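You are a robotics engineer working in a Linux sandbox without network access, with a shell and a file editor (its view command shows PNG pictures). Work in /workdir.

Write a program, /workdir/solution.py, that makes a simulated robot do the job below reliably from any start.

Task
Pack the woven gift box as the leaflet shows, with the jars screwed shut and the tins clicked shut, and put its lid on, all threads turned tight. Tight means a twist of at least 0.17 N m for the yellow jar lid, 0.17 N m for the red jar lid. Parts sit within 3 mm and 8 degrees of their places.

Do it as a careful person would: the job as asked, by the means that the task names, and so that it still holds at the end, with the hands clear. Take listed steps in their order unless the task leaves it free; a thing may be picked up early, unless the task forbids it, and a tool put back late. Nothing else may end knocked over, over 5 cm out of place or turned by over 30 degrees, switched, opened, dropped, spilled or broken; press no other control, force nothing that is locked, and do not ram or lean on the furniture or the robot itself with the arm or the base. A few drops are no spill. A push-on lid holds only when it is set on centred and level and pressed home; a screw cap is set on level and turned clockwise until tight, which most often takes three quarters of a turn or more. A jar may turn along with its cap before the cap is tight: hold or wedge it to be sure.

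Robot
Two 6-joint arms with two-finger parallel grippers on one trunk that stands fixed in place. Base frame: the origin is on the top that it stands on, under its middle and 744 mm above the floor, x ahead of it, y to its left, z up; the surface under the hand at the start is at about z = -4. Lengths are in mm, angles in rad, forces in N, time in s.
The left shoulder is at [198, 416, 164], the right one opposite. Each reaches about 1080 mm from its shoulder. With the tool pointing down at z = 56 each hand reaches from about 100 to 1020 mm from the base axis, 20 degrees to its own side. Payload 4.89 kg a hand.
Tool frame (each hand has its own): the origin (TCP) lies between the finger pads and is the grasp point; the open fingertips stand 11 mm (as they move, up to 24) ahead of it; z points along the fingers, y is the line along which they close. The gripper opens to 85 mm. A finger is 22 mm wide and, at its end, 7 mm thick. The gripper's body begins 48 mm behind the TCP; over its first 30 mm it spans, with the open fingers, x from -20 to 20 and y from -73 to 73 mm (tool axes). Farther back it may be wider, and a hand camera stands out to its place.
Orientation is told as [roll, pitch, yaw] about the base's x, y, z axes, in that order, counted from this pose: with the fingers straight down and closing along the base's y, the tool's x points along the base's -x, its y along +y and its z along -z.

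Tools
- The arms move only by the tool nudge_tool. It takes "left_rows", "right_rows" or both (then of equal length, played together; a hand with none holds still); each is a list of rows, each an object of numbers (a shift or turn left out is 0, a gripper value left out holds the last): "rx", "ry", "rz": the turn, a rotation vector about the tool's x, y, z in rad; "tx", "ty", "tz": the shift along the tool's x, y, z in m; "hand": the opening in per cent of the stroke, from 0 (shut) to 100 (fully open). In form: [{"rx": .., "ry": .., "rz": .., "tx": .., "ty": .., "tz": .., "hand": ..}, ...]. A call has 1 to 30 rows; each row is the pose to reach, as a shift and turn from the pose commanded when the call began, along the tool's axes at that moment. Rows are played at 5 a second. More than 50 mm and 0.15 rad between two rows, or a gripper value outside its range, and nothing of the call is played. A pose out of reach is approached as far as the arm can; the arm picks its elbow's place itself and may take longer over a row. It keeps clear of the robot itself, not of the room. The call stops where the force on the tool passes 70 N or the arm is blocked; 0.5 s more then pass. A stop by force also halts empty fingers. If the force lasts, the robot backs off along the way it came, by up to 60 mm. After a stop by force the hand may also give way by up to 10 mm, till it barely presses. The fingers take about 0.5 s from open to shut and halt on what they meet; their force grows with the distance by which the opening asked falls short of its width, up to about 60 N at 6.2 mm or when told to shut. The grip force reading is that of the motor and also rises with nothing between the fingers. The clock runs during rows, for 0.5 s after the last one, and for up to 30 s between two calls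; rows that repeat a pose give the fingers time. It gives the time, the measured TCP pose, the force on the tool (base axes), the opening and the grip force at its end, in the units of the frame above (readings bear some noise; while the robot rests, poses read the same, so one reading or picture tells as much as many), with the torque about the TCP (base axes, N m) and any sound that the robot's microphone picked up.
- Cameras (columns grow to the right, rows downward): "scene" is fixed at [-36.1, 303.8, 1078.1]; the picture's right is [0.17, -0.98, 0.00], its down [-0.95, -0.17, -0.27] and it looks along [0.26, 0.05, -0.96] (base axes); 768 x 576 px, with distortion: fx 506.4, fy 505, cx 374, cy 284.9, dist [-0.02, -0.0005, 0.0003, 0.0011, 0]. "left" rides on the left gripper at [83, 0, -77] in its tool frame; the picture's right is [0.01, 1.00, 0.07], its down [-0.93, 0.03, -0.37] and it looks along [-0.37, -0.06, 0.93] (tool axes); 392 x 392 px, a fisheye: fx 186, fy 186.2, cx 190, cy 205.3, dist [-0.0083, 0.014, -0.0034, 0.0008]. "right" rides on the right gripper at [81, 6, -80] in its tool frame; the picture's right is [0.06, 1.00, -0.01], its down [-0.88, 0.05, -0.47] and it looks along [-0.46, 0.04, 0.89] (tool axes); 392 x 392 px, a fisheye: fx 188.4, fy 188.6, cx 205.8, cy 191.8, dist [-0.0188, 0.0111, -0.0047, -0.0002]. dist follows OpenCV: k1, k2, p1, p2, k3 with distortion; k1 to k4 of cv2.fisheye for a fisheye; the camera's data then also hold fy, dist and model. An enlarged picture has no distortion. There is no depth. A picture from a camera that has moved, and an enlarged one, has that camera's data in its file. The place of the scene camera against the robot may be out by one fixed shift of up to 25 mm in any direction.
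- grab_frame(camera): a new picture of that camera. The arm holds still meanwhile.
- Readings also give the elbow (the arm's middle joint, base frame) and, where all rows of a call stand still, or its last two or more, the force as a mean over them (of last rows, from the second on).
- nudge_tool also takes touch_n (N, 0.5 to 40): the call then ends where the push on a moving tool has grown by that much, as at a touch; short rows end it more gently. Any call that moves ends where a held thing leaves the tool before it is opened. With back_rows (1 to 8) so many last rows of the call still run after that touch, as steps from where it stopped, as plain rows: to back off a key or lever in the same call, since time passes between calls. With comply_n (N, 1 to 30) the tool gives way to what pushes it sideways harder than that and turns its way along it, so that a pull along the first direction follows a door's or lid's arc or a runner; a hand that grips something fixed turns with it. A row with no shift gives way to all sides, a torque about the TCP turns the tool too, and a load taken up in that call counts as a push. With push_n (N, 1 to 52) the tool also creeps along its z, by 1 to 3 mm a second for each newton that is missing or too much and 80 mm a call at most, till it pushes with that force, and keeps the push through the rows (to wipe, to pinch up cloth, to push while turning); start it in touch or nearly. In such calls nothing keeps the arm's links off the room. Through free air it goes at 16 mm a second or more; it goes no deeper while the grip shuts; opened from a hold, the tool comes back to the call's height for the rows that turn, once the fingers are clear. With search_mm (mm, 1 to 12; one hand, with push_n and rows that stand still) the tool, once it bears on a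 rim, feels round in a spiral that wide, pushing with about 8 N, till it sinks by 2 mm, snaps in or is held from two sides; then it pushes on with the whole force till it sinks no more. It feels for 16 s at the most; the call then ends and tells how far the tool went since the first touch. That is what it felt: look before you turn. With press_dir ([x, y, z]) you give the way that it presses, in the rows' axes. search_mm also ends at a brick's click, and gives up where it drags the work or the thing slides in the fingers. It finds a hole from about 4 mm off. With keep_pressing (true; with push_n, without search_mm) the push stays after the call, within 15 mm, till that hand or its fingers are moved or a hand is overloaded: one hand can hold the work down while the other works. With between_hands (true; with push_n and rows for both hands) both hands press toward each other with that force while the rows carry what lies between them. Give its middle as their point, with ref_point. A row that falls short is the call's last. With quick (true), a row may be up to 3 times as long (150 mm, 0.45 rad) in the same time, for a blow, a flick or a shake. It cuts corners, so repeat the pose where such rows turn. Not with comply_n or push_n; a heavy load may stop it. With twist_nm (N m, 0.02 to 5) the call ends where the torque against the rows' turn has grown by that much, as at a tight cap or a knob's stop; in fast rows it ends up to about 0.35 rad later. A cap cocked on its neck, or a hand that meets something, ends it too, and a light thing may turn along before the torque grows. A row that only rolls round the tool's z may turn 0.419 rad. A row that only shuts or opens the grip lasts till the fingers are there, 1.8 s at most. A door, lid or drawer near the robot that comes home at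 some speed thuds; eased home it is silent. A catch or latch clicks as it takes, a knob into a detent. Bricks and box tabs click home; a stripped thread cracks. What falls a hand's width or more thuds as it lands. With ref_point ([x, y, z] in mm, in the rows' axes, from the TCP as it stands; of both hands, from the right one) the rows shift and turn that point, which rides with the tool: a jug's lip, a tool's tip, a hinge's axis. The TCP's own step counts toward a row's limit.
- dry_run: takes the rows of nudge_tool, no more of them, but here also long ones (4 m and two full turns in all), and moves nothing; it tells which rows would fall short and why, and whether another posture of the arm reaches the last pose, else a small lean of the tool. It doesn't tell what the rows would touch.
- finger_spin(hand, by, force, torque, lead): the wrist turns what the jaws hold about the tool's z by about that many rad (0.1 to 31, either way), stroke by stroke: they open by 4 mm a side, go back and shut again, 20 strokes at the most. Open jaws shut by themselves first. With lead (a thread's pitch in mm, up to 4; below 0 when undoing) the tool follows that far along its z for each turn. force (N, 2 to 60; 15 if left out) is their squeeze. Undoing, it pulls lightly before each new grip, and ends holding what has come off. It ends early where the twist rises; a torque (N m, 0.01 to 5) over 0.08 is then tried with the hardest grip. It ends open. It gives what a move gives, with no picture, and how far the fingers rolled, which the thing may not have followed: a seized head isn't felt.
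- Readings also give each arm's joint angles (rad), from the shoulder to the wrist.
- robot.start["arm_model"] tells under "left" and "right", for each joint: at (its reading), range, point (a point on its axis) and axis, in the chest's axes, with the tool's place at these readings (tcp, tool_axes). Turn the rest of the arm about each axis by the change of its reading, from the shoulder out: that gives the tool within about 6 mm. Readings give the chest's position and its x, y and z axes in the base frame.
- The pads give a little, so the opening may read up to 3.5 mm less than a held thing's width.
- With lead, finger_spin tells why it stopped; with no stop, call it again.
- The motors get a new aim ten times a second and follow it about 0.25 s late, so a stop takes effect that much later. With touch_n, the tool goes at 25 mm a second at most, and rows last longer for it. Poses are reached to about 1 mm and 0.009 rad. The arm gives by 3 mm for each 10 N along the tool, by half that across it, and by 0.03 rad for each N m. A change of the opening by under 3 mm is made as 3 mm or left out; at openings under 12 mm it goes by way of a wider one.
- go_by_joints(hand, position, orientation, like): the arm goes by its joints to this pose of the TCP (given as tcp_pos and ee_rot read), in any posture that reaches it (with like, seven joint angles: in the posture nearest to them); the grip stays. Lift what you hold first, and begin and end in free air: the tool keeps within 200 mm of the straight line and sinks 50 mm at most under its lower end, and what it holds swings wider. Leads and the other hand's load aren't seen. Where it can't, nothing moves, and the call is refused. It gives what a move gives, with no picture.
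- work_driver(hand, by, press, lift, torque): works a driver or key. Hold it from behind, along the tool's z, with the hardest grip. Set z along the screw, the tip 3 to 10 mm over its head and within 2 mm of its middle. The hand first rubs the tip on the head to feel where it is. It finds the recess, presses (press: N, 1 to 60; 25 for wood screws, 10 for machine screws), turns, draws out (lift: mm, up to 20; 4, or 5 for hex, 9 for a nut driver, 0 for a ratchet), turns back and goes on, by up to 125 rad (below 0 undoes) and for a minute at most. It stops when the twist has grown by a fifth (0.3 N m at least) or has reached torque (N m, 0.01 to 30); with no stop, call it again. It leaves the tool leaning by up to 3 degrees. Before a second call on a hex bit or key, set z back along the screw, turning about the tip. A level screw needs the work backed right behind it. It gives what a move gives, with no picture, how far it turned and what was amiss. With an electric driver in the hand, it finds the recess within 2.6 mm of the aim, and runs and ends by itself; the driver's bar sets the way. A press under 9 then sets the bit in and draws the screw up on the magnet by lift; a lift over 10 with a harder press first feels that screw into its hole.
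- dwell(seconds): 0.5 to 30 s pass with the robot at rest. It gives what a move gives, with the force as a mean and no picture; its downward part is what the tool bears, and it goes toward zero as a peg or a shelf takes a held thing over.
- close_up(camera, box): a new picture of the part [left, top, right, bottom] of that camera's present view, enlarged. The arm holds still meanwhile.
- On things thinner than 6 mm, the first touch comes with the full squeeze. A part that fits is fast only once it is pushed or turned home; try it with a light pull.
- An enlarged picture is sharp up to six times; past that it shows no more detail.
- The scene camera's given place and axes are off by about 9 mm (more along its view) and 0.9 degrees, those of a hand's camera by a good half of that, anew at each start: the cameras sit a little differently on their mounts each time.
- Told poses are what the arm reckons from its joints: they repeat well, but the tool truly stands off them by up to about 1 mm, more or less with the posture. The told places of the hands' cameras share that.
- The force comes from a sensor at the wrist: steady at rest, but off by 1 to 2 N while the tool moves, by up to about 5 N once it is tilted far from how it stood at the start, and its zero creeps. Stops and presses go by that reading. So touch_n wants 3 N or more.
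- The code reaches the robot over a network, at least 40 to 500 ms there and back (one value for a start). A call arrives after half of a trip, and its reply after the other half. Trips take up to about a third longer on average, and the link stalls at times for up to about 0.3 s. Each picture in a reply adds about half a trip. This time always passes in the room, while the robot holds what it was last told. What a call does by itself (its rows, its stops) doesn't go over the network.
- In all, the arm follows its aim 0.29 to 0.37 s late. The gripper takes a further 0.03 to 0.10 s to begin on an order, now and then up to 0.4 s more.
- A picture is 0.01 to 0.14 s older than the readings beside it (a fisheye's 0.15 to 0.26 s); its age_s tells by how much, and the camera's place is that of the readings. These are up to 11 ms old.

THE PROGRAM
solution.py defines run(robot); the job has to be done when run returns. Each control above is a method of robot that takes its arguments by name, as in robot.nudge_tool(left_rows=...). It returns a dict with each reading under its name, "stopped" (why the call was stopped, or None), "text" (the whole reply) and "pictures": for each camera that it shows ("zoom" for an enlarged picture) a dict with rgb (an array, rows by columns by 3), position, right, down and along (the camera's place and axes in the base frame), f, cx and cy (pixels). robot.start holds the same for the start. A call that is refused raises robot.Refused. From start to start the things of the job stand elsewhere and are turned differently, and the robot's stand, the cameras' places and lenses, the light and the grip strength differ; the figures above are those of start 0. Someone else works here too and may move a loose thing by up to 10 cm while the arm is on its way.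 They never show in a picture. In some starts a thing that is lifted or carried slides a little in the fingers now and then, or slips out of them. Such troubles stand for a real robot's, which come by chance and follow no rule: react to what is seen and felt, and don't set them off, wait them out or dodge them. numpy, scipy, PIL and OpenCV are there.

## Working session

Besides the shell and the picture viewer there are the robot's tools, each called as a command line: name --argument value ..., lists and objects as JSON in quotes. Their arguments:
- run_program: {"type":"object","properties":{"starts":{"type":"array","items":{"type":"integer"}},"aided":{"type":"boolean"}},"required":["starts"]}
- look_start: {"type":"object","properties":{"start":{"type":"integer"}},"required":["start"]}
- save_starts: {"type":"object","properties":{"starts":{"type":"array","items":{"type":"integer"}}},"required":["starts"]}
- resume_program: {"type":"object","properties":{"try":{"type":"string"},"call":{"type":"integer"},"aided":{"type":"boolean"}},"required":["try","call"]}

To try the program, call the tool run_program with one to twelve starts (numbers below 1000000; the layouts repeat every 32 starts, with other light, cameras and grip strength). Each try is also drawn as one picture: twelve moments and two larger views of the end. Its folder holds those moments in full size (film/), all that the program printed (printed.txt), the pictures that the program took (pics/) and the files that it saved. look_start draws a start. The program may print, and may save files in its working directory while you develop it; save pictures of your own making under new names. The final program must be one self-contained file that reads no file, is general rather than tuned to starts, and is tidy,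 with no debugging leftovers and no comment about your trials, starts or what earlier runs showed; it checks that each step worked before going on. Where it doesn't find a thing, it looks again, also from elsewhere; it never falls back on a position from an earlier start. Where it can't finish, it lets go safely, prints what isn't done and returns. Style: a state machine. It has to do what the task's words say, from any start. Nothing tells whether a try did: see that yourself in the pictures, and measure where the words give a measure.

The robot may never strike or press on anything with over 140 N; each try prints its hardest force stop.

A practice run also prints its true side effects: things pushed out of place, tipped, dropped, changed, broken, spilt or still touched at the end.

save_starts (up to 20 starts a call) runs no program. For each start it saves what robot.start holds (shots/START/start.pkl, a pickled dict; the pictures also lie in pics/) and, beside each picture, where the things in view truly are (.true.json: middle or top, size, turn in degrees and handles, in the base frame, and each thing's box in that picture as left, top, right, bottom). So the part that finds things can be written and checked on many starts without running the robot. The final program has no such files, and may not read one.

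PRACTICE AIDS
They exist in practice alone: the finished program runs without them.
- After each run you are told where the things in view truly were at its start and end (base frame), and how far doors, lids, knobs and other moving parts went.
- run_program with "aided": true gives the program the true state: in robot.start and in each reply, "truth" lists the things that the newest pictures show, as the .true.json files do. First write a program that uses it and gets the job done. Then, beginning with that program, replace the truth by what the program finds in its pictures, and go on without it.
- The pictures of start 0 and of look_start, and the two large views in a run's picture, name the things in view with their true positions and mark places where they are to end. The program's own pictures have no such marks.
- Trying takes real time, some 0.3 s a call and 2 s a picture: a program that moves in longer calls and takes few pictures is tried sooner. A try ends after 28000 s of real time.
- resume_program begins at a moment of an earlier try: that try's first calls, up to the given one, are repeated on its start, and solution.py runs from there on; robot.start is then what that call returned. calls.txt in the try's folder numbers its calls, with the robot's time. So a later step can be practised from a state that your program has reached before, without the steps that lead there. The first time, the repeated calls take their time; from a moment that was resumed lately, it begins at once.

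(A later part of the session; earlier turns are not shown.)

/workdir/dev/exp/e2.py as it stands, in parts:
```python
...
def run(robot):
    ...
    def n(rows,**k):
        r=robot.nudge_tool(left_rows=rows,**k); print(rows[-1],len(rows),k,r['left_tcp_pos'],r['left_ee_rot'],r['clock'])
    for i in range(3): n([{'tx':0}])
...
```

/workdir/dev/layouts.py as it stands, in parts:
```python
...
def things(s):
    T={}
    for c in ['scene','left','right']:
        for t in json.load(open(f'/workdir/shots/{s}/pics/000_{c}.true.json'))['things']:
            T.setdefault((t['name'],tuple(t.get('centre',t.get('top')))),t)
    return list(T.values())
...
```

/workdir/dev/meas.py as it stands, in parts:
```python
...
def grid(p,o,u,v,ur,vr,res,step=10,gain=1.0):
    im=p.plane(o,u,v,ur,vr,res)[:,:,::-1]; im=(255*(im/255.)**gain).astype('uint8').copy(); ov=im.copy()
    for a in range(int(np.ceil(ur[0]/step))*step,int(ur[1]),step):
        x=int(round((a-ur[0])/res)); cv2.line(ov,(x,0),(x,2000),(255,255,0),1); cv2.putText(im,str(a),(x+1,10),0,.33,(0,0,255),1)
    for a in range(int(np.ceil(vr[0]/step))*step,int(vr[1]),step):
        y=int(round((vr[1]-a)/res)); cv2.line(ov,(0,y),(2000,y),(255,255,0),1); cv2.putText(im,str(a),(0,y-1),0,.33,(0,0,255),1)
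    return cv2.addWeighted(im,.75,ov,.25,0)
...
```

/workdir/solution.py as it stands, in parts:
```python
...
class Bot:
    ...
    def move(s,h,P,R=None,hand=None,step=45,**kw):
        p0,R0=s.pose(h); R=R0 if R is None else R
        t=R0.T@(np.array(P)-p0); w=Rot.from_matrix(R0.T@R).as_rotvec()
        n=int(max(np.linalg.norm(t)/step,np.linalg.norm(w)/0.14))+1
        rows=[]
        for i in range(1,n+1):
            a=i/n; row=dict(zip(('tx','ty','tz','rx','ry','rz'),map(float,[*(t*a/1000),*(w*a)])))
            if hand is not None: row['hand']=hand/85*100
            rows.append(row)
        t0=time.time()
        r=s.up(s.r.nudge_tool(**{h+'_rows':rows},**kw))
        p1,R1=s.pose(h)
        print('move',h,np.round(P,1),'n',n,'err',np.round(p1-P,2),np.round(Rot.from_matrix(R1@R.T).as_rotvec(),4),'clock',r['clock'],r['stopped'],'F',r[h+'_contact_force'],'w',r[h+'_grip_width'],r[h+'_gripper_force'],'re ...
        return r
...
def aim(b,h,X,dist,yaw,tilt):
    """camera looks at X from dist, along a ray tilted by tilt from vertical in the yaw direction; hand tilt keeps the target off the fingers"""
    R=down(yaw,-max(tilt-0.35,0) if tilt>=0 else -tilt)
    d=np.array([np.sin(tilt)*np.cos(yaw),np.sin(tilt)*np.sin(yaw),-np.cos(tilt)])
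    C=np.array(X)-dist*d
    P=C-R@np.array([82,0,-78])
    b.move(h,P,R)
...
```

View /workdir/v/a.png

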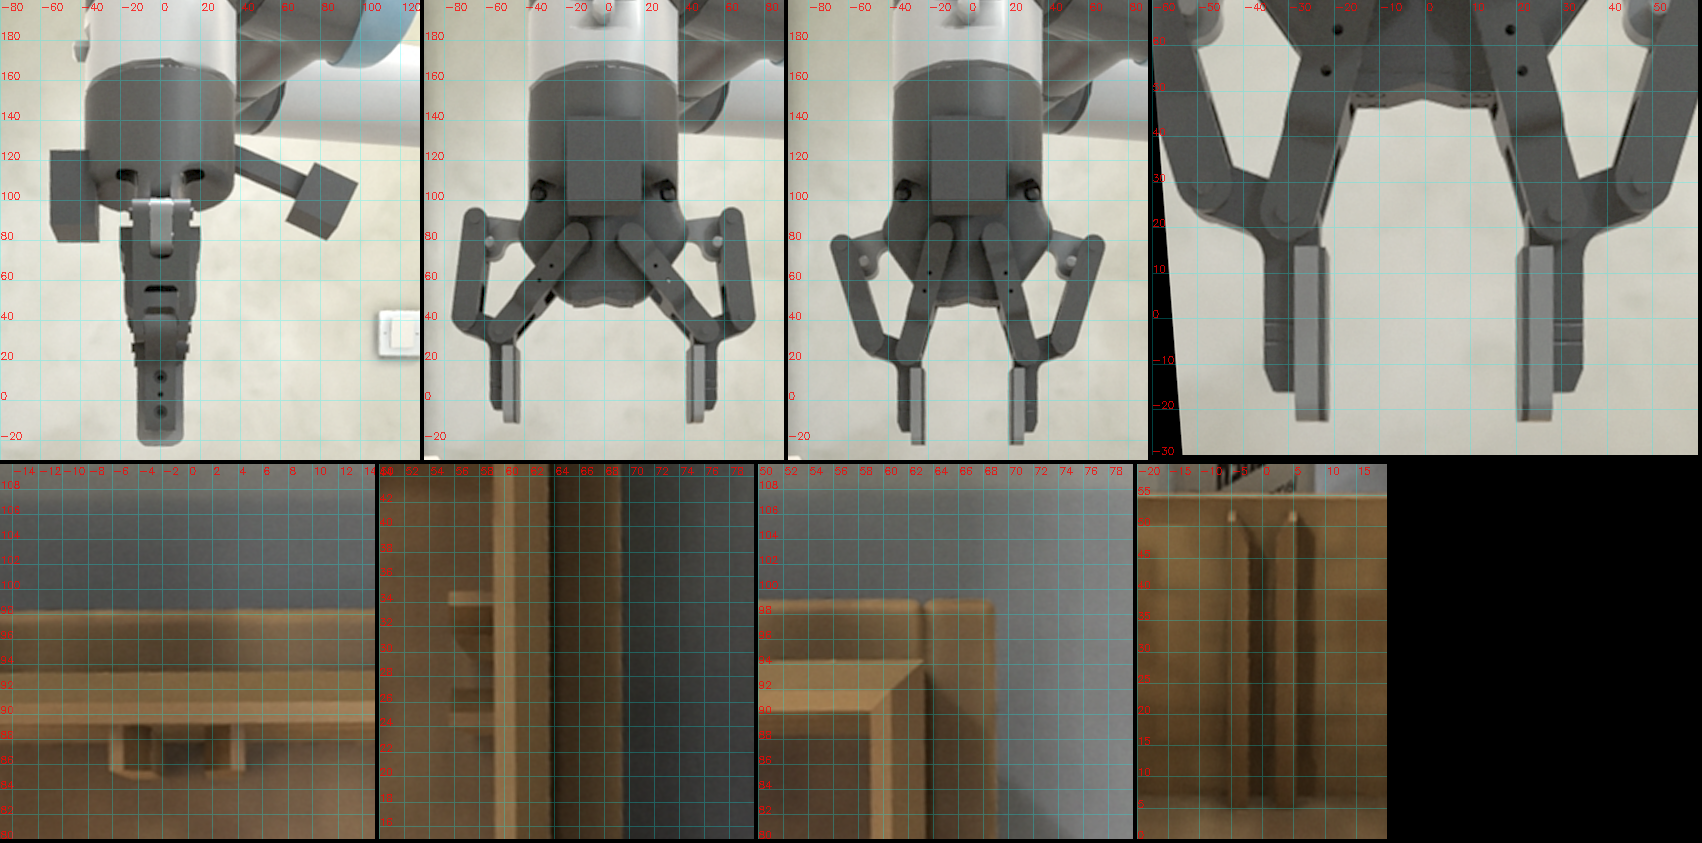

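```bash
cd /workdir
grep ^move runs/007_start21/log.txt | sed -n '28,45p' | cut -c1-100
cat > dev/src/10_head.py <<'EOF'
"""Packs the woven gift box as its leaflet shows.

Lengths are in mm, angles in rad, forces in N, all in the base frame unless said otherwise.
"""
import itertools
from collections import namedtuple
from dataclasses import dataclass, replace

import cv2
import numpy as np
from scipy import ndimage
from scipy.optimize import least_squares, linear_sum_assignment
from scipy.sparse import coo_matrix
from scipy.sparse.csgraph import connected_components
from scipy.spatial.transform import Rotation


class Setback(Exception):
    """A step did not work out; it may be tried again."""


# ---------------------------------------------------------------- geometry

UP = np.array([0.0, 0.0, 1.0])
FINGERS_DOWN = np.diag([-1.0, 1.0, -1.0])


def norm(v):
    return np.linalg.norm(v, axis=-1)


def unit(v):
    return v / (norm(v)[..., None] + 1e-12)


def wrap(angle, period=2 * np.pi):
    return (angle + period / 2) % period - period / 2


def heading(yaw):
    return np.stack([np.cos(yaw), np.sin(yaw), np.zeros_like(yaw)], -1)


def turn(rotvec):
    return Rotation.from_rotvec(rotvec).as_matrix()


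def turn_vector(matrix):
    return Rotation.from_matrix(matrix).as_rotvec()


def at_height(point, z):
    return np.array([point[0], point[1], z], float)


class Pose(namedtuple("Pose", "pos rot")):
    """A place and three axes."""

    @staticmethod
    def down(pos, yaw, lean=0.0):
        """The tool pointing down, its fingertips swung ahead by lean."""
        return Pose(np.array(pos, float), turn(UP * yaw) @ turn([0, -lean, 0]) @ FINGERS_DOWN)

    def shifted(self, shift):
        return Pose(self.pos + shift, self.rot)

    def at_height(self, z):
        return Pose(at_height(self.pos, z), self.rot)

    def turned(self, yaw):
        return Pose(self.pos, turn(UP * yaw) @ self.rot)

    def to_base(self, points):
        return self.pos + np.asarray(points) @ self.rot.T

    def to_local(self, points):
        return (np.asarray(points) - self.pos) @ self.rot

    def split(self):
        """The tool's orientation as a yaw followed by a lean about a level axis."""
        x, y, z, w = Rotation.from_matrix(self.rot @ FINGERS_DOWN).as_quat()
        yaw = wrap(2 * np.arctan2(z, w))
        return yaw, turn_vector(turn(-UP * yaw) @ self.rot @ FINGERS_DOWN)

    @property
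    def yaw(self):
        return self.split()[0]


EOF
cat > dev/kin0.py <<'EOF'
exec(open('/workdir/dev/src/10_head.py').read())
import pickle
def links(q,side):
    m=1 if side=='right' else -1
    az=m*q[0]; f=heading(az); l=m*heading(az+np.pi/2); B=np.array([60,-420*m,0.])
    S=B+164*UP; E=S+425*(np.sin(q[1])*f+np.cos(q[1])*UP); a=q[1]+q[3]
    W=E+392*(np.sin(a)*f+np.cos(a)*UP); th=a-q[4]; u=np.cos(th)*f-np.sin(th)*UP; n=np.sin(th)*f+np.cos(th)*UP
    W2=W+134*l; W3=W2+100*u; tz=np.cos(q[5])*l-np.sin(q[5])*n
    return [(B,S+10*UP,66),(S,S+152*l,66),(S+138*l,E+138*l,50),(E+152*l,E+7*l,64),(E+7*l,W+7*l,44),(W-12*l,W2,44),(W2-18*u,W3,44),(W3-18*tz,W3+120*tz,43)],W3+242*tz
POLE=[((0,0,0),(0,0,20),56),((40,0,80),(-90,0,80),30),((-80,0,90),(-180,0,1000),28)]
def proj(p,X):
    v=(np.array(X,float)-p['position'])@np.array([p['right'],p['down'],p['along']]).T
    return v[:2]/v[2]*p['f']+[p['cx'],p['cy']],p['f']/v[2]
if __name__=='__main__':
    ims=[]
    for s in (5,22,27,12):
        d=pickle.load(open(f'shots/{s}/start.pkl','rb')); p=d['pictures']['scene']; im=p['rgb'][:,:,::-1].copy()
        caps=list(POLE)
        for h in ('left','right'):
            c,t=links(d[h+'_joint angles'],h); caps+=c; print(np.round(t-d[h+'_tcp_pos'],1))
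        for a,b,r in caps:
            m=np.zeros(im.shape[:2],'uint8')
            for t in np.linspace(0,1,60):
                uv,k=proj(p,np.array(a)*(1-t)+np.array(b)*t)
                if 0<k<5: cv2.circle(m,tuple(uv.astype(int).tolist()),int(r*k),1,-1)
            cv2.drawContours(im,cv2.findContours(m,0,1)[0],-1,(0,0,255),1)
        ims.append(im)
    cv2.imwrite('v/a.png',np.vstack([np.hstack(ims[:2]),np.hstack(ims[2:])]))
EOF
python3 dev/kin0.py
```

```text
move left [331.  20. 300.] n 10 err [ 0.4 -0.1 -0.5] [-0.005  0.005  0.001] clock 73.0 None F [0.7, 
move left [400 200 300] n 14 err [0.2 0.3 1.1] [ 0.002  -0.0011 -0.0012] clock 77.0 None F [-1.5, 0.
move right [400 -80 290] n 9 err [-2.   0.8  1.5] [ 0.005 -0.002  0.005] clock 79.7 None F [0.2, 0.0
move right [400 -80 290] n 1 err [ 0.6 -0.5  0.2] [-0.002 -0.005 -0.004] clock 80.7 None F [-0.1, 0.
move right [400 -80 290] n 1 err [0.5 0.5 0.4] [0.002 0.005 0.004] clock 82.6 None F [0.1, 0.0, 0.0]
move right [400 -80 290] n 1 err [-0.6  0.3 -0.7] [0.002 0.005 0.004] clock 84.6 None F [0.2, 0.2, 0
move right [400 -80 290] n 12 err [-0.3 -0.6  0.5] [-0.    -0.005 -0.005] clock 88.3 None F [-0.2, 0
move right [400 -80 290] n 1 err [ 0.7 -0.4 -0.4] [-0.002 -0.005  0.002] clock 89.9 None F [-0.1, 0.
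move right [400 -80 290] n 1 err [-0.5  0.5  0.5] [-0.003  0.004  0.002] clock 91.9 None F [0.2, 0.3
move right [400 -80 290] n 1 err [ 0.4 -0.3 -0.7] [ 0.005  0.002 -0.005] clock 93.9 None F [0.2, 0.1
move right [ 450 -450  350] n 12 err [-0.6  0.3  0.9] [0.    0.    0.002] clock 97.7 None F [0.6, -0
move left [400 100 300] n 9 err [ 0.1 -0.2  0.2] [ 0.002 -0.009  0.001] clock 100.2 None F [0.0, 0.1
move left [255.3 209.2 137. ] n 7 err [-1.2  -0.45  0.5 ] [-0.0004  0.0064  0.0031] clock 102.4 None
move left [ 80.  331.1 174.2] n 5 err [124.06 -86.75 -26.42] [0.266  0.3863 0.0012] clock 103.8 None
move left [345.9 173.4 137. ] n 4 err [ 0.11 -0.23 -0.3 ] [-0.0018  0.0009 -0.0021] clock 105.5 None
move left [156.1 271.3 174.2] n 5 err [ 77.33 -39.87 -15.12] [ 0.1183  0.2349 -0.0026] clock 107.3 N
move left [145.6 -79.8 137. ] n 8 err [0.73 0.21 0.4 ] [-0.0002 -0.0045  0.0011] clock 110.7 None F 
move left [ 58.2 115.  174.2] n 5 err [ 2.05 -6.62 -1.72] [0.0204 0.0154 0.0039] clock 113.5 None F 
[ 0.1 -0.1 -0.3]
[ 0.1  0.5 -0. ]
[-0.4 -0.2 -0.9]
[-0.  -0.4  0. ]
[-0.3  0.1 -0.1]
[-0.2  0.2  0.2]
[-0.6  0.5  1. ]
[-0.3  0.1 -0.6]
```

View /workdir/v/a.png

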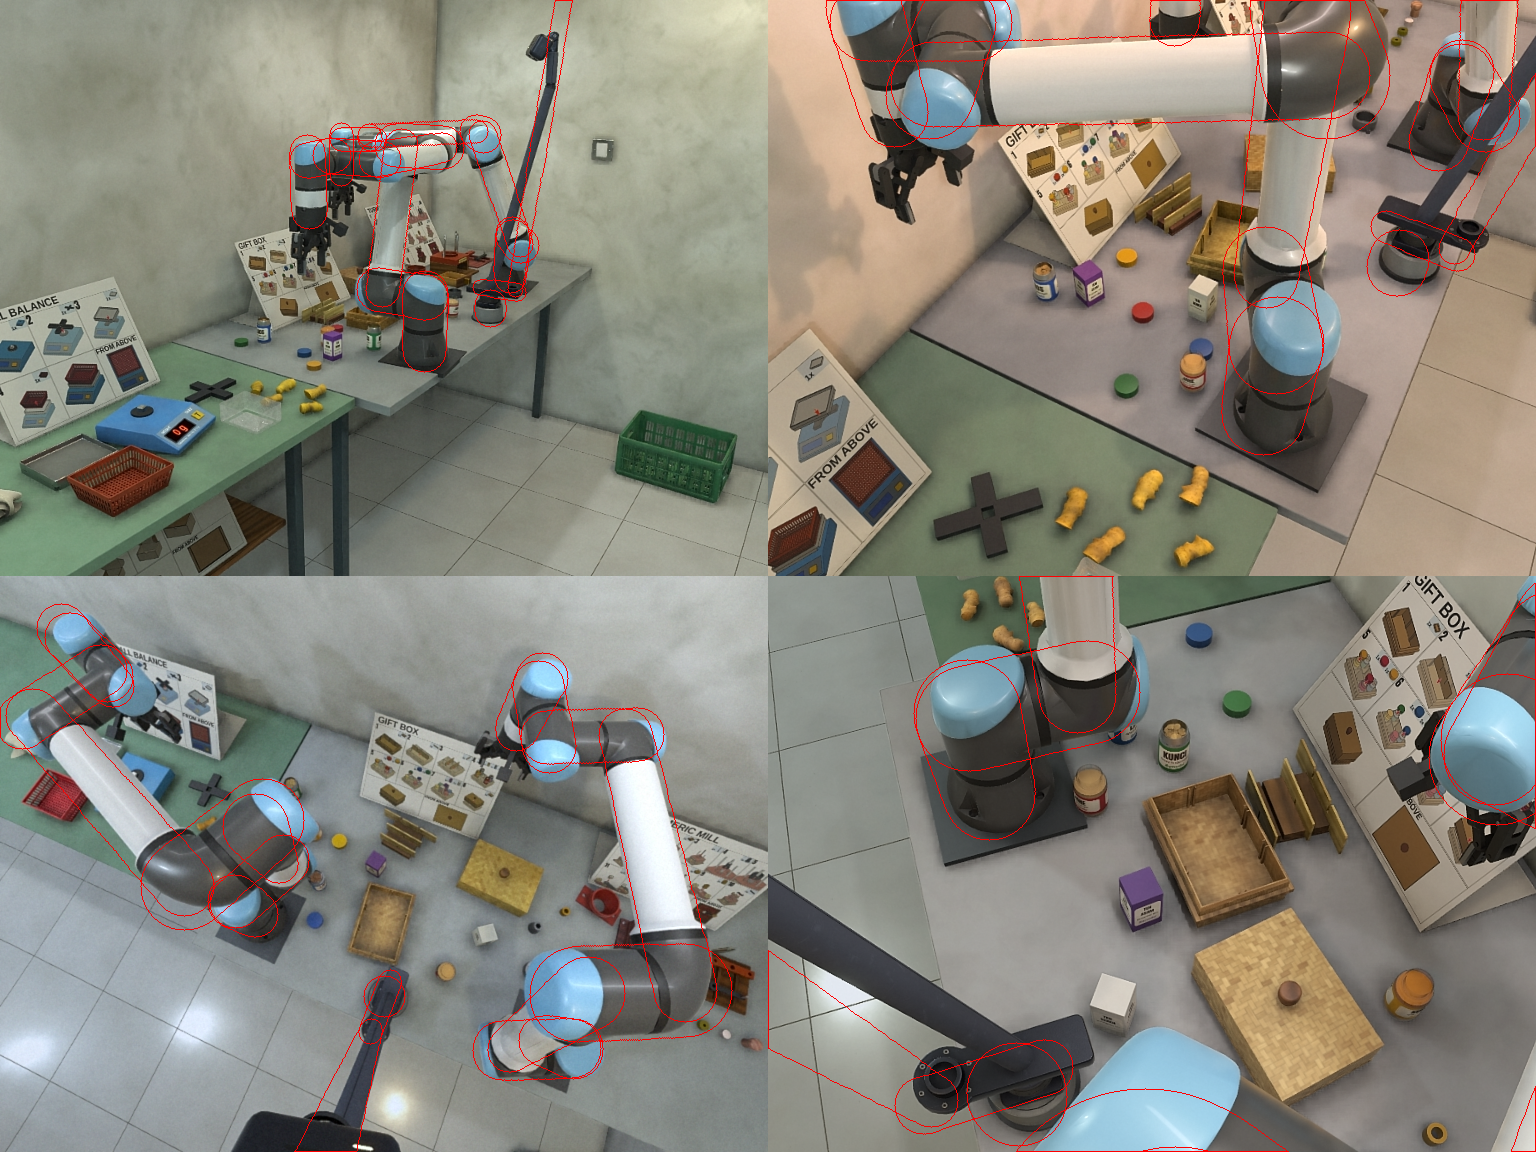

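```bash
cd /workdir; python3 - <<'EOF'
import pickle,numpy as np
def ray(s,uv):
    p=pickle.load(open(f'shots/{s}/start.pkl','rb'))['pictures']['scene']
    d=p['right']*(uv[0]-p['cx'])/p['f']+p['down']*(uv[1]-p['cy'])/p['fy']+p['along']; return p['position'],d/np.linalg.norm(d)
def tri(*o):
    H=0;g=0
    for s,uv in o:
        c,d=ray(s,uv);M=np.eye(3)-np.outer(d,d);H=H+M;g=g+M@c
    return np.round(np.linalg.solve(H,g))
print(tri((12,(310,440)),(22,(611,209)),(27,(388,390))),tri((12,(325,484)),(22,(618,197)),(27,(407,397))),tri((12,(252,478)),(22,(657,220)),(5,(493,290))),tri((12,(177,502)),(22,(702,234)),(5,(518,293))))
c,d=ray(5,(552,90));print(c-d*c[1]/d[1]); c,d=ray(5,(493,290));print(c-d*c[1]/d[1])
# wall foot
for s,uv in ((22,(145,328)),(12,(565,8)),(27,(310,148)),(2,(180,95)),(2,(640,135)),(1,(428,78)),(0,(198,58)),(29,(385,88)),(31,(215,100)),(8,(435,92))):
    c,d=ray(s,uv);print(s,np.round(c-d*(c[2]+5)/d[2]))
print({tuple(np.round(pickle.load(open(f'shots/{s}/start.pkl','rb'))['arm_model']['left']['point'][0])) for s in range(32)})
for h in ('left','right'):
    A=[]
    for s in range(32):
        d=pickle.load(open(f'shots/{s}/start.pkl','rb'));p=d['pictures'][h];A.append([*(p['position']-d[h+'_tcp_pos']),*p['along'],p['right'][0],p['f'],p['rgb'].shape[0],p['model']=='fisheye'])
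    print(np.round(np.min(A,0),2),np.round(np.max(A,0),2))
EOF
```

```text
[ 70.  22. 130.] [ 73. -26. 123.] [-2.  4. 99.] [-82.   2. 100.]
[-159.84664178    0.          722.94083001]
[-5.2404417   0.         76.24432685]
22 [645. 591.  -5.]
12 [713. 672.  -5.]
27 [698. 562.  -5.]
2 [790. 419.  -5.]
2 [ 664. -548.   -5.]
1 [728. 561.  -5.]
0 [772. 899.  -5.]
29 [619. 489.  -5.]
31 [613. 593.  -5.]
8 [644. 659.  -5.]
{(np.float64(60.0), np.float64(420.0), np.float64(0.0))}
[-8.310e+01 -4.800e+00  7.500e+01  3.500e-01 -6.000e-02 -9.400e-01
 -1.100e-01  1.749e+02  3.920e+02  1.000e+00] [-7.470e+01  6.700e+00  8.120e+01  5.000e-01  7.000e-02 -8.600e-01
  1.000e-01  2.086e+02  3.920e+02  1.000e+00]
[-8.800e+01 -5.700e+00  7.230e+01  3.500e-01 -7.000e-02 -9.400e-01
 -1.100e-01  1.721e+02  3.920e+02  1.000e+00] [-7.410e+01  7.300e+00  8.070e+01  5.100e-01  6.000e-02 -8.600e-01
  1.200e-01  2.068e+02  3.920e+02  1.000e+00]
```

```bash
cd /workdir
cat > dev/src/20_arms.py <<'EOF'
# ---------------------------------------------------------------- the arms' shape

SHOULDER_HEIGHT, UPPER_ARM, FOREARM = 164.0, 425.0, 392.0
WRIST_ASIDE, WRIST_AHEAD, TOOL_LENGTH = 134.0, 100.0, 242.0
JOINT_LOW = np.array([-2.92, -1.60, 0.22, -1.10, 0.25, -3.00])
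JOINT_HIGH = np.array([2.92, 1.90, 2.82, 4.70, 2.90, 3.00])
STROKE = 85.0
LINK_RADII = np.array([66.0, 66.0, 50.0, 64.0, 44.0, 44.0, 44.0, 43.0])
LINK_BALLS = (4, 5, 11, 4, 12, 6, 5, 7)
TRUNK = (np.array([[0, 0, 0], [50, 0, 96], [-3, 0, 100]], float),
         np.array([[0, 0, 20], [-85, 0, 90], [-230, 0, 1000]], float),
         np.array([54.0, 34.0, 26.0]))


def tip_ahead(opening):
    """How far the fingertips stand ahead of the TCP at this opening."""
    return np.sqrt(57.0 ** 2 - (opening / 2 - 6) ** 2) - 33.0


def hand_balls(opening):
    """Balls (x, y, z, radius in the tool frame) that cover the gripper and its camera."""
    tip, half = tip_ahead(opening), opening / 2
    finger = [(x, half + 3.5, tip - back, 4.5) for x in (-7, 0, 7) for back in (4, 14, 28)]
    finger += [(x, half + 8, tip - back, 6.5) for x in (-3, 3) for back in (12, 22, 32)]
    finger += [(0, half + 11, tip - 50, 14), (0, half + 22, tip - 54, 14),
               (0, 33 + 0.6 * half, tip - 76, 17), (0, 46 + 0.3 * half, tip - 96, 17),
               (0, 12, -68, 22), (-43, 7, -93, 18), (-43, 7, -113, 18)]
    balls = np.array(finger, float)
    return np.vstack([balls, balls * [1, -1, 1, 1], [(80, 0, -98, 27), (52, 0, -118, 14)]])


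def capsule_gaps(balls, starts, ends, radii):
    """The gap between each ball and each capsule; leading axes broadcast."""
    axis = (ends - starts)[..., None, :, :]
    rel = balls[..., :, None, :3] - starts[..., None, :, :]
    along = np.clip((rel * axis).sum(-1) / (axis * axis).sum(-1), 0, 1)
    return norm(rel - along[..., None] * axis) - radii - balls[..., :, None, 3]


@dataclass
class Block:
    """An obstacle: a box with these half sizes, or an upright cylinder."""
    pose: Pose
    half: np.ndarray
    round: bool = False

    @staticmethod
    def standing(centre, yaw, half_x, half_y, top, round=False):
        pose = Pose(at_height(centre, top - 500), turn(UP * yaw))
        return Block(pose, np.array([half_x, half_y, 500.0]), round)

    def gaps(self, balls):
        local = np.abs(self.pose.to_local(balls[..., :3]))
        if self.round:
            out = np.stack([norm(local[..., :2]), local[..., 2]], -1) - self.half[1:]
        else:
            out = local - self.half
        return norm(np.maximum(out, 0)) + np.minimum(out.max(-1), 0) - balls[..., 3]


class Arm:
    """One arm: its last readings, the pose it was told to hold, and its kinematics."""

    def __init__(self, side, start):
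        self.side = side
        self.mirror = 1.0 if side == "right" else -1.0
        self.base = np.array([60.0, -420.0 * self.mirror, 0.0])
        self.read(start)
        self.aim = self.pose
        self.aim_samples = [1, 1]
        self.load = np.zeros((0, 4))

    def read(self, reply):
        side = self.side
        rot = Rotation.from_euler("xyz", reply[side + "_ee_rot"]).as_matrix() @ FINGERS_DOWN
        self.pose = Pose(np.array(reply[side + "_tcp_pos"], float), rot)
        self.joints = np.delete(reply[side + "_joint angles"], 2)
        self.opening = reply[side + "_grip_width"]
        self.squeeze = reply[side + "_gripper_force"]
        self.force = np.array(reply.get(side + "_mean force", reply[side + "_contact_force"]))
        self.torque = np.array(reply[side + "_ft_torque"])

    def solve(self, pos, rot):
        """The joint angles, elbow up, for poses; nan where they are out of reach."""
        flip = np.array([1.0, self.mirror, 1.0])
        tool_x, tool_z = rot[..., 0] * flip, rot[..., 2] * flip
        wrist = (pos - self.base) * flip - TOOL_LENGTH * tool_z - SHOULDER_HEIGHT * UP
        with np.errstate(invalid="ignore"):
            swing = (np.arctan2(wrist[..., 1], wrist[..., 0])
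                     - np.arcsin(WRIST_ASIDE / norm(wrist[..., :2])))
            ahead, aside = heading(swing), heading(swing + np.pi / 2)
            bend = np.arccos((tool_z * aside).sum(-1))
            pitch = np.arctan2(-(tool_z * ahead).sum(-1), -tool_z[..., 2])
            out = (wrist * ahead).sum(-1) - WRIST_AHEAD * np.cos(pitch)
            rise = wrist[..., 2] + WRIST_AHEAD * np.sin(pitch)
            elbow = np.arccos((out ** 2 + rise ** 2 - UPPER_ARM ** 2 - FOREARM ** 2)
                              / (2 * UPPER_ARM * FOREARM))
        shoulder = np.arctan2(out, rise) - np.arctan2(FOREARM * np.sin(elbow),
                                                      UPPER_ARM + FOREARM * np.cos(elbow))
        back = np.sin(pitch)[..., None] * UP - np.cos(pitch)[..., None] * ahead
        roll = np.arctan2((tool_x * np.cross(tool_z, back)).sum(-1), (tool_x * back).sum(-1))
        joints = np.stack([wrap(swing), shoulder, elbow, shoulder + elbow - pitch, bend, roll], -1)
        within = ((joints >= JOINT_LOW) & (joints <= JOINT_HIGH)).all(-1)
        return np.where(within[..., None], joints, np.nan)

    def links(self, joints):
        """The ends of the capsules that cover the arm, from its foot to the gripper's body."""
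        swing, shoulder, elbow, wrist, bend = (joints[..., i, None] for i in range(5))
        ahead = heading(self.mirror * swing[..., 0])
        aside = heading(self.mirror * (swing[..., 0] + np.pi / 2))

        def tipped(angle):
            return np.sin(angle) * ahead + np.cos(angle) * UP

        pitch = shoulder + elbow - wrist
        outward = tipped(pitch + np.pi / 2)
        tool_z = np.cos(bend) * aside - np.sin(bend) * tipped(pitch)
        foot = np.broadcast_to(self.base, ahead.shape)
        top = foot + SHOULDER_HEIGHT * UP
        knee = top + UPPER_ARM * tipped(shoulder)
        first = knee + FOREARM * tipped(shoulder + elbow)
        second = first + WRIST_ASIDE * aside
        third = second + WRIST_AHEAD * outward
        starts = [foot, top, top + 138 * aside, knee + 152 * aside, knee + 7 * aside,
                  first - 12 * aside, second - 18 * outward, third - 18 * tool_z]
        ends = [top + 10 * UP, top + 152 * aside, knee + 138 * aside, knee + 7 * aside,
                first + 7 * aside, second, third, third + 125 * tool_z]
        return np.stack(starts, -2), np.stack(ends, -2)

    def link_balls(self, joints, first=0):
        """Balls that cover the links from the given one outward."""
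        starts, ends = self.links(joints)
        link = np.repeat(np.arange(len(LINK_BALLS)), LINK_BALLS)
        share = np.concatenate([np.linspace(0, 1, n) for n in LINK_BALLS])[link >= first, None]
        link = link[link >= first]
        centres = starts[..., link, :] * (1 - share) + ends[..., link, :] * share
        radii = np.broadcast_to(LINK_RADII[link, None], centres.shape[:-1] + (1,))
        return np.concatenate([centres, radii], -1)

    def polar(self, pose):
        """A pose as the arm's swing, its reach, the height and the tool's yaw against the arm."""
        rel = (pose.pos - self.base) * [1, self.mirror, 1]
        reach = np.sqrt(max(rel[0] ** 2 + rel[1] ** 2 - WRIST_ASIDE ** 2, 1.0))
        swing = wrap(np.arctan2(rel[1], rel[0]) - np.arctan2(WRIST_ASIDE, reach))
        return np.array([swing, reach, rel[2], wrap(pose.yaw - self.mirror * swing)])

    def polar_point(self, swing, reach, height):
        rel = np.asarray(reach)[..., None] * heading(swing) + WRIST_ASIDE * heading(swing + np.pi / 2)
        return self.base + rel * [1, self.mirror, 1] + np.asarray(height)[..., None] * UP


def placed_balls(balls, pos, rot):
    """Balls of the tool frame in the base frame, for one pose or many."""
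    centres = pos[..., None, :] + np.einsum("...ij,mj->...mi", rot, balls[:, :3])
    return np.concatenate([centres, np.broadcast_to(balls[:, 3:], centres.shape[:-1] + (1,))], -1)


def stacked(poses):
    return np.array([p.pos for p in poses]), np.array([p.rot for p in poses])


def eased(steps):
    """Shares of a way that start and end slowly, none longer than 1 / steps."""
    count = int(np.ceil(steps)) + (2 if steps > 0.4 else 1)
    lengths = np.minimum(1.0, 0.5 * np.minimum(np.arange(1, count + 1), np.arange(count, 0, -1)))
    return np.cumsum(lengths) / lengths.sum()


def straight(start, goal, step=44.0):
    """Poses along the straight way to goal."""
    shift, spin = goal.pos - start.pos, turn_vector(goal.rot @ start.rot.T)
    return [Pose(start.pos + share * shift, turn(share * spin) @ start.rot)
            for share in eased(max(norm(shift) / step, norm(spin) / 0.13))]


def swept(arm, start, goal, bulge=0.0):
    """Poses along a way that swings round the arm's foot, further out by bulge in its middle."""
    a, b = arm.polar(start), arm.polar(goal)
    for polar, pose in ((a, start), (b, goal)):
        roll = np.nan_to_num(arm.solve(*pose)[5], nan=-arm.mirror * polar[3])
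        polar[3] = wrap(polar[3] + arm.mirror * roll) - arm.mirror * roll
    leans = start.split()[1], goal.split()[1]
    misses = start.pos - arm.polar_point(*a[:3]), goal.pos - arm.polar_point(*b[:3])

    def poses(share):
        s = share[:, None]
        swing, reach, height, yaw = (a + s * (b - a)).T
        pos = arm.polar_point(swing, reach + bulge * np.sin(np.pi * share), height)
        rot = (turn((yaw + arm.mirror * swing)[:, None] * UP)
               @ turn(leans[0] + s * (leans[1] - leans[0])) @ FINGERS_DOWN)
        return pos + misses[0] + s * (misses[1] - misses[0]), rot

    fine = np.linspace(0, 1, 60)
    pos, rot = poses(fine)
    spins = norm(turn_vector(rot[1:] @ rot[:-1].transpose(0, 2, 1)))
    cost = np.r_[0, np.cumsum(np.maximum(norm(np.diff(pos, axis=0)) / 44, spins / 0.13) + 1e-6)]
    return [Pose(*p) for p in zip(*poses(np.interp(eased(cost[-1]) * cost[-1], cost, fine)))]


# ---------------------------------------------------------------- moving

ROOMY = 25.0
PARKS = [(swing, reach, height)
         for reach, height in ((400.0, 330.0), (330.0, 430.0))
         for swing in (-0.4, -0.9, -1.4, -1.9, -2.4, -2.85, 0.0)]


class Rig:
    """Moves the two arms, clear of each other and of the obstacles that it is told of."""

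    def __init__(self, robot):
        self.robot = robot
        self.arms = [Arm(side, robot.start) for side in ("left", "right")]
        self.obstacles = {}
        self.sounds = []

    def other(self, arm):
        return self.arms[arm is self.arms[0]]

    def call(self, control, **arguments):
        try:
            reply = getattr(self.robot, control)(**arguments)
        except self.robot.Refused as refusal:
            raise Setback(f"{control} was refused: {refusal}") from refusal
        if "left_tcp_pos" in reply:
            for arm in self.arms:
                arm.read(reply)
        self.sounds += [str(value) for key, value in reply.items() if "sound" in key]
        return reply

    def heard(self, word):
        return any(word in sound for sound in self.sounds)

    # -- clearance

    def own_gaps(self, arm, poses, opening=None, load=None, ignore=()):
        """For each pose the least gap to the room and to the arm itself; -inf out of reach."""
        pos, rot = stacked(poses)
        joints = arm.solve(pos, rot)
        reached = ~np.isnan(joints[:, 0])
        gaps = np.full(len(poses), -np.inf)
        if not reached.any():
            return gaps
        joints = joints[reached]
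        tool = np.vstack([hand_balls(arm.opening if opening is None else opening),
                          arm.load if load is None else load])
        hand = placed_balls(tool, pos[reached], rot[reached])
        balls = np.concatenate([hand, arm.link_balls(joints, 2)], 1)
        starts, ends = arm.links(joints)
        wrist = np.concatenate([hand, arm.link_balls(joints, 5)], 1)
        found = [capsule_gaps(balls, *TRUNK).min((1, 2)),
                 capsule_gaps(wrist, starts[:, :3], ends[:, :3], LINK_RADII[:3]).min((1, 2)) - 8,
                 capsule_gaps(hand, starts[:, 4:5], ends[:, 4:5], LINK_RADII[4:5]).min((1, 2)) - 8]
        found += [block.gaps(balls).min(1) for name, block in self.obstacles.items()
                  if name not in ignore]
        gaps[reached] = np.min(found, 0)
        return gaps

    def mutual_gaps(self, arm, poses, other_pose=None):
        """For each pose the gap to the other arm, as it stands or at the given pose."""
        other = self.other(arm)
        other_joints = other.joints if other_pose is None else other.solve(*other_pose)
        other_hand = placed_balls(np.vstack([hand_balls(other.opening), other.load]),
                                  *(other_pose or other.pose))
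        pos, rot = stacked(poses)
        balls = np.concatenate([placed_balls(np.vstack([hand_balls(arm.opening), arm.load]), pos, rot),
                                arm.link_balls(arm.solve(pos, rot), 1)], 1)
        links = capsule_gaps(balls, *other.links(other_joints), LINK_RADII).min((1, 2))
        hands = norm(balls[..., None, :3] - other_hand[:, :3]) - balls[..., None, 3] - other_hand[:, 3]
        return np.nan_to_num(np.minimum(links, hands.min((1, 2))) - 8, nan=-np.inf)

    def gaps(self, arm, poses, **how):
        return np.minimum(self.own_gaps(arm, poses, **how), self.mutual_gaps(arm, poses))

    def parks(self, arm):
        """Poses in which an idle arm may wait, the nearest first."""
        here = arm.polar(arm.pose)[0]
        order = sorted(PARKS, key=lambda park: abs(park[0] - here) + park[2] / 200)
        return [Pose.down(arm.polar_point(*park), arm.mirror * park[0]) for park in order]

    def best_park(self, arm, poses):
        """Where the other arm best waits while this one takes these poses, and the gap left."""
        best = (None, self.mutual_gaps(arm, poses).min())
        for park in self.parks(self.other(arm)):
            if best[1] >= 2 * ROOMY:
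                break
            gap = self.mutual_gaps(arm, poses, park).min()
            if gap > best[1] + 5:
                best = (park, gap)
        return best

    def plan(self, arm, goal, height, alone):
        """A way to goal that rises, swings over at this height or more, and sinks."""
        start = arm.aim
        gaps = self.own_gaps if alone else self.gaps
        ends = np.maximum(gaps(arm, [start, goal]), -ROOMY)
        if np.isnan(arm.solve(*goal)[0]):
            raise Setback(f"the {arm.side} arm does not reach {np.round(goal.pos)}")
        best = (-np.inf, None)
        for more, bulge in itertools.product((0, 40, 100, 180), (0, 70, -70, 160)):
            first = start.at_height(max(start.pos[2], height + more))
            last = goal.at_height(max(goal.pos[2], height + more))
            way = ((straight(start, first) if first.pos[2] > start.pos[2] else [])
                   + swept(arm, first, last, bulge)
                   + (straight(last, goal) if last.pos[2] > goal.pos[2] else []))
            places = stacked(way)[0][:, :2]
            wanted = np.minimum.reduce([np.full(len(way), 15.0)] + [
                gap - 3 + 0.05 * norm(places - end.pos[:2]) for gap, end in zip(ends, (start, goal))])
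            spare = (gaps(arm, way) - wanted).min()
            if spare >= 0:
                return way
            if spare > best[0] and (gaps(arm, way) > np.minimum(wanted, 2)).all():
                best = (spare, way)
        if best[1] is None:
            raise Setback(f"the {arm.side} arm has no free way to {np.round(goal.pos)}")
        return best[1]

    # -- motion

    def follow(self, arm, poses, opening=None, rest=0, **options):
        """Plays poses as rows. Returns why that was stopped, or None."""
        poses = list(poses) + [poses[-1]] * rest
        for first in range(0, len(poses), 30):
            part, start = poses[first:first + 30], arm.aim
            rows = []
            for pose in part:
                values = np.r_[start.to_local(pose.pos) / 1000, turn_vector(start.rot.T @ pose.rot)]
                rows.append(dict(zip(("tx", "ty", "tz", "rx", "ry", "rz"), values.tolist())))
                if opening is not None:
                    rows[-1]["hand"] = float(np.clip(100 * opening / STROKE, 0, 100))
            stopped = self.call("nudge_tool", **{arm.side + "_rows": rows}, **options)["stopped"]
            if stopped or "push_n" in options or "comply_n" in options:
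                self.forget_aim(arm)
            else:
                self.update_aim(arm, start, part[-1])
            if stopped:
                return stopped
        return None

    @staticmethod
    def forget_aim(arm):
        """Takes the commanded pose anew from the readings and from how the arm gives."""
        give = arm.pose.rot @ ((arm.force @ arm.pose.rot) * [0.15, 0.15, 0.3])
        arm.aim = arm.pose.shifted(-give if norm(arm.force) > 3 else 0.0)
        arm.aim_samples = [1, 1]

    @staticmethod
    def update_aim(arm, start, goal):
        """Readings scatter round the commanded pose, so their running mean tells it best."""
        shift, spin = norm(goal.pos - start.pos), norm(turn_vector(start.rot.T @ goal.rot))
        misses = [arm.pose.pos - goal.pos, turn_vector(arm.pose.rot @ goal.rot.T)]
        if shift > 120:
            arm.aim_samples[0] = min(arm.aim_samples[0], 2)
        for i, (moved, scatter) in enumerate(((shift > 1.5, 1.3), (spin > 0.02, 0.014))):
            if norm(arm.force) > 6:
                misses[i] = np.zeros(3)
            elif np.abs(misses[i]).max() > scatter:
                arm.aim_samples[i] = 1
            elif moved:
                arm.aim_samples[i] = min(arm.aim_samples[i] + 1, 12)
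                misses[i] /= arm.aim_samples[i]
            else:
                misses[i] = np.zeros(3)
        arm.aim = Pose(goal.pos + misses[0], turn(misses[1]) @ goal.rot)

    def arrive(self, arm, way, **how):
        """Follows a way through free air and checks that its end was reached."""
        stopped = self.follow(arm, way, **how)
        miss = turn_vector(arm.pose.rot @ way[-1].rot.T)
        if stopped or norm(arm.pose.pos - way[-1].pos) > 6 or norm(miss) > 0.04:
            raise Setback(f"the {arm.side} arm fell short of {np.round(way[-1].pos)} ({stopped})")

    def move(self, arm, goal, step=44.0, **how):
        self.arrive(arm, straight(arm.aim, goal, step), **how)

    def travel(self, arm, goal, height=130.0, then=(), **how):
        """Goes to goal over the things on the table; the other arm makes way first."""
        way = self.plan(arm, goal, height, alone=True)
        park, gap = self.best_park(arm, way[::2] + [goal] + list(then))
        if park is not None:
            other = self.other(arm)
            self.arrive(other, self.plan(other, park, 200.0, alone=False))
        if gap < 15:
            way = self.plan(arm, goal, height, alone=False)
        self.arrive(arm, way, **how)

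    def feel(self, arm, goal, force, step=2.0):
        """Creeps toward goal; True if something was touched on the way."""
        count = int(np.ceil(max(norm(goal.pos - arm.aim.pos) / step, 1)))
        way = [Pose(arm.aim.pos + share * (goal.pos - arm.aim.pos), goal.rot)
               for share in np.arange(1, count + 1) / count]
        return self.follow(arm, way, touch_n=force) is not None

    def grip(self, arm, opening):
        self.follow(arm, [arm.aim], opening=opening, rest=2)

    def unfold(self, arm):
        """Brings an arm that stands in another posture into the one that is planned with."""
        if np.abs(arm.solve(*arm.pose) - arm.joints).max() < 0.1:
            return
        for park in self.parks(arm):
            orientation = Rotation.from_matrix(park.rot @ FINGERS_DOWN).as_euler("xyz")
            try:
                self.call("go_by_joints", hand=arm.side, position=park.pos.tolist(),
                          orientation=orientation.tolist(),
                          like=np.insert(arm.solve(*park), 2, 0.0).tolist())
            except Setback:
                continue
            self.forget_aim(arm)
            if np.abs(arm.solve(*arm.pose) - arm.joints).max() < 0.1:
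                return
        raise Setback(f"the {arm.side} arm cannot be brought into its working posture")


EOF
cat > dev/build.sh <<'EOF'
#!/bin/bash
# build.sh [extra files...] -> solution.py
cd /workdir; cat dev/src/*.py "$@" > solution.py; python3 -m py_compile solution.py && wc -l solution.py
EOF
chmod +x dev/build.sh
cat > dev/lib.py <<'EOF'
import glob,pickle,sys,json,time
sys.path.insert(0,'/workdir/dev')
for _f in sorted(glob.glob('/workdir/dev/src/*.py')): exec(compile(open(_f).read(),_f,'exec'))
np.set_printoptions(linewidth=200,suppress=True,precision=2)
EOF
cat > dev/reach.py <<'EOF'
from lib import *
from layouts import things
class R: pass
for s in range(32):
    r=R(); r.start=pickle.load(open(f'shots/{s}/start.pkl','rb')); rig=Rig(r)
    T=[t for t in things(s) if 'size' in t and t['name'] not in('leaflet','rhizome','slotted holder','brass collar')]
    for i,t in enumerate(T):
        rig.obstacles[i]=Block.standing(t['centre'],np.radians(t['yaw']),t['size'][0]/2,t['size'][1]/2,t['foot_top_z'][1]-(25 if t['name']=='woven lid' else 0),'jar' in t['name'] or 'tin' in t['name'])
    out=[]
    box=T[0]; a=np.radians(box['yaw'])
    cells=[np.array(box['centre'])+i*58*heading(a)+j*29*heading(a+np.pi/2) for i in(-1,0,1) for j in(-1,1)]
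    okb={}
    for arm in rig.arms:
        okb[arm.side]=min(np.sort(rig.own_gaps(arm,[Pose.down(at_height(c,80),y) for y in np.arange(0,6.28,.26)],opening=50,ignore=range(20)))[4] for c in cells)
    for i,t in enumerate(T):
        if i==0: continue
        g={}
        for arm in rig.arms:
            arm.opening=w=min(t['size'][1],30 if 'woven' in t['name'] else 99)+12
            P=[Pose.down(at_height(t['centre'],t['foot_top_z'][1]+10),y) for y in (np.arange(0,6.28,.26) if rig.obstacles[i].round or 'woven' in t['name'] else np.radians(t['yaw'])+np.arange(0,6.28,np.pi if 'div' in t['name'] else np.pi/2))]
            o=rig.own_gaps(arm,P,opening=w,ignore=[i])
            m=np.max([rig.mutual_gaps(arm,P,p) for p in rig.parks(rig.other(arm))],0) if o.max()>0 else o
            g[arm.side]=np.minimum(o,m).max()
        if max(min(g[k],okb[k]) for k in g)<10: out.append((t['name'],t['centre'][:2],[round(max(v,-99)) for v in g.values()]))
    print(s,[round(max(v,-99)) for v in okb.values()],out)
EOF
time python3 dev/reach.py
```

```text
0 [52, -99] [('short divider', [446.0, 476.0], [3, -99]), ('red ginger jar', [205.0, 407.0], [-76, 17]), ('blue galangal tin', [149.0, 588.0], [6, -99])]
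1 [90, 90] [('long divider', [481.0, 78.0], [9, 9]), ('short divider', [417.0, 84.0], [9, 9]), ('short divider', [449.0, 81.0], [9, 9])]
2 [93, 92] [('long divider', [484.0, -45.0], [8, 8]), ('short divider', [420.0, -45.0], [8, 8]), ('short divider', [452.0, -45.0], [8, 8]), ('red jar lid', [292.0, 148.0], [9, 9])]
3 [93, 90] [('long divider', [453.0, 98.0], [9, 9]), ('short divider', [389.0, 88.0], [8, 8]), ('short divider', [421.0, 93.0], [9, 9])]
4 [67, 67] []
5 [73, 90] []
6 [93, 90] []
7 [90, 90] [('long divider', [449.0, 66.0], [9, 9]), ('short divider', [385.0, 60.0], [9, 9]), ('short divider', [417.0, 63.0], [9, 9])]
8 [79, 79] [('short divider', [363.0, 85.0], [9, 9]), ('short divider', [393.0, 99.0], [9, 9])]
9 [89, 89] [('short divider', [393.0, 151.0], [8, 8]), ('short divider', [425.0, 149.0], [9, 9]), ('purple tea carton', [95.0, 23.0], [1, 1])]
10 [77, 77] [('yellow turmeric jar', [191.0, 467.0], [-68, -4])]
11 [90, 90] [('long divider', [511.0, 80.0], [10, 10]), ('short divider', [423.0, 89.0], [-5, -5]), ('short divider', [478.0, 74.0], [10, 10]), ('blue tin lid', [209.0, 459.0], [-99, 5])]
12 [44, 92] [('short divider', [392.0, 262.0], [-7, -7]), ('red ginger jar', [176.0, 359.0], [-99, 7]), ('yellow jar lid', [144.0, 592.0], [-99, -99]), ('red jar lid', [256.0, 558.0], [7, -99])]
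13 [59, 59] [('red jar lid', [89.0, 300.0], [-99, 0]), ('blue tin lid', [209.0, 538.0], [-99, -99])]
14 [60, 80] [('long divider', [518.0, 358.0], [9, 9]), ('short divider', [483.0, 380.0], [9, 9]), ('green fingerroot tin', [180.0, 568.0], [5, -99])]
15 [90, 90] [('long divider', [480.0, 78.0], [10, 10]), ('short divider', [414.0, 69.0], [10, 10]), ('short divider', [447.0, 73.0], [10, 10])]
16 [90, 90] [('long divider', [512.0, 124.0], [9, 9]), ('short divider', [448.0, 125.0], [8, 8]), ('short divider', [480.0, 125.0], [8, 8])]
17 [75, 75] [('yellow turmeric jar', [186.0, 369.0], [-99, 8]), ('green tin lid', [170.0, 472.0], [-99, -15])]
18 [90, 90] []
19 [43, 44] [('long divider', [407.0, -24.0], [8, 8])]
20 [68, 68] [('long divider', [446.0, -79.0], [9, 9]), ('short divider', [386.0, -54.0], [9, 9]), ('short divider', [416.0, -67.0], [9, 9])]
21 [87, 80] []
22 [90, 89] [('long divider', [475.0, 96.0], [8, 8]), ('short divider', [415.0, 119.0], [9, 9]), ('short divider', [446.0, 111.0], [8, 8])]
23 [93, 90] [('long divider', [469.0, 102.0], [10, 10]), ('short divider', [385.0, 77.0], [-3, -3]), ('short divider', [437.0, 93.0], [10, 10]), ('purple tea carton', [198.0, 424.0], [-84, 3])]
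24 [90, 90] []
25 [27, 24] [('long divider', [483.0, 103.0], [10, 10]), ('short divider', [417.0, 94.0], [10, 10]), ('short divider', [450.0, 98.0], [10, 10])]
26 [92, 93] [('short divider', [456.0, 80.0], [10, 10]), ('short divider', [489.0, 79.0], [10, 10])]
27 [5, 1] [('woven lid', [425.0, -169.0], [132, 126]), ('long divider', [477.0, 129.0], [13, 13]), ('short divider', [405.0, 140.0], [13, 13]), ('short divider', [441.0, 135.0], [13, 13]), ('yellow turmeric jar', [346.0, 389.0], [70, 74]), ('red ginger jar', [119.0, -115.0], [64, 74]), ('green fingerroot tin', [447.0, 508.0], [54, -99]), ('blue galangal tin', [214.0, 309.0], [6, 62]), ('white tea carton', [251.0, -179.0], [72, 72]), ('purple tea carton', [321.0, 173.0], [38, 38]), ('yellow jar lid', [355.0, 308.0], [27, 27]), ('red jar lid', [299.0, 516.0], [27, -99]), ('green tin lid', [158.0, 493.0], [-99, -99]), ('blue tin lid', [111.0, 272.0], [-99, 29])]
28 [89, 90] [('long divider', [521.0, 38.0], [8, 8]), ('short divider', [459.0, 49.0], [8, 8]), ('short divider', [490.0, 43.0], [8, 8])]
29 [76, 72] [('red jar lid', [364.0, 165.0], [7, 7])]
30 [93, 89] []
31 [76, 79] [('long divider', [419.0, 154.0], [9, 9]), ('short divider', [333.0, 120.0], [-8, -8]), ('short divider', [388.0, 144.0], [9, 9]), ('yellow jar lid', [101.0, 303.0], [-99, -1])]
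real	0m44.468s
user	0m38.283s
sys	0m6.264s
```

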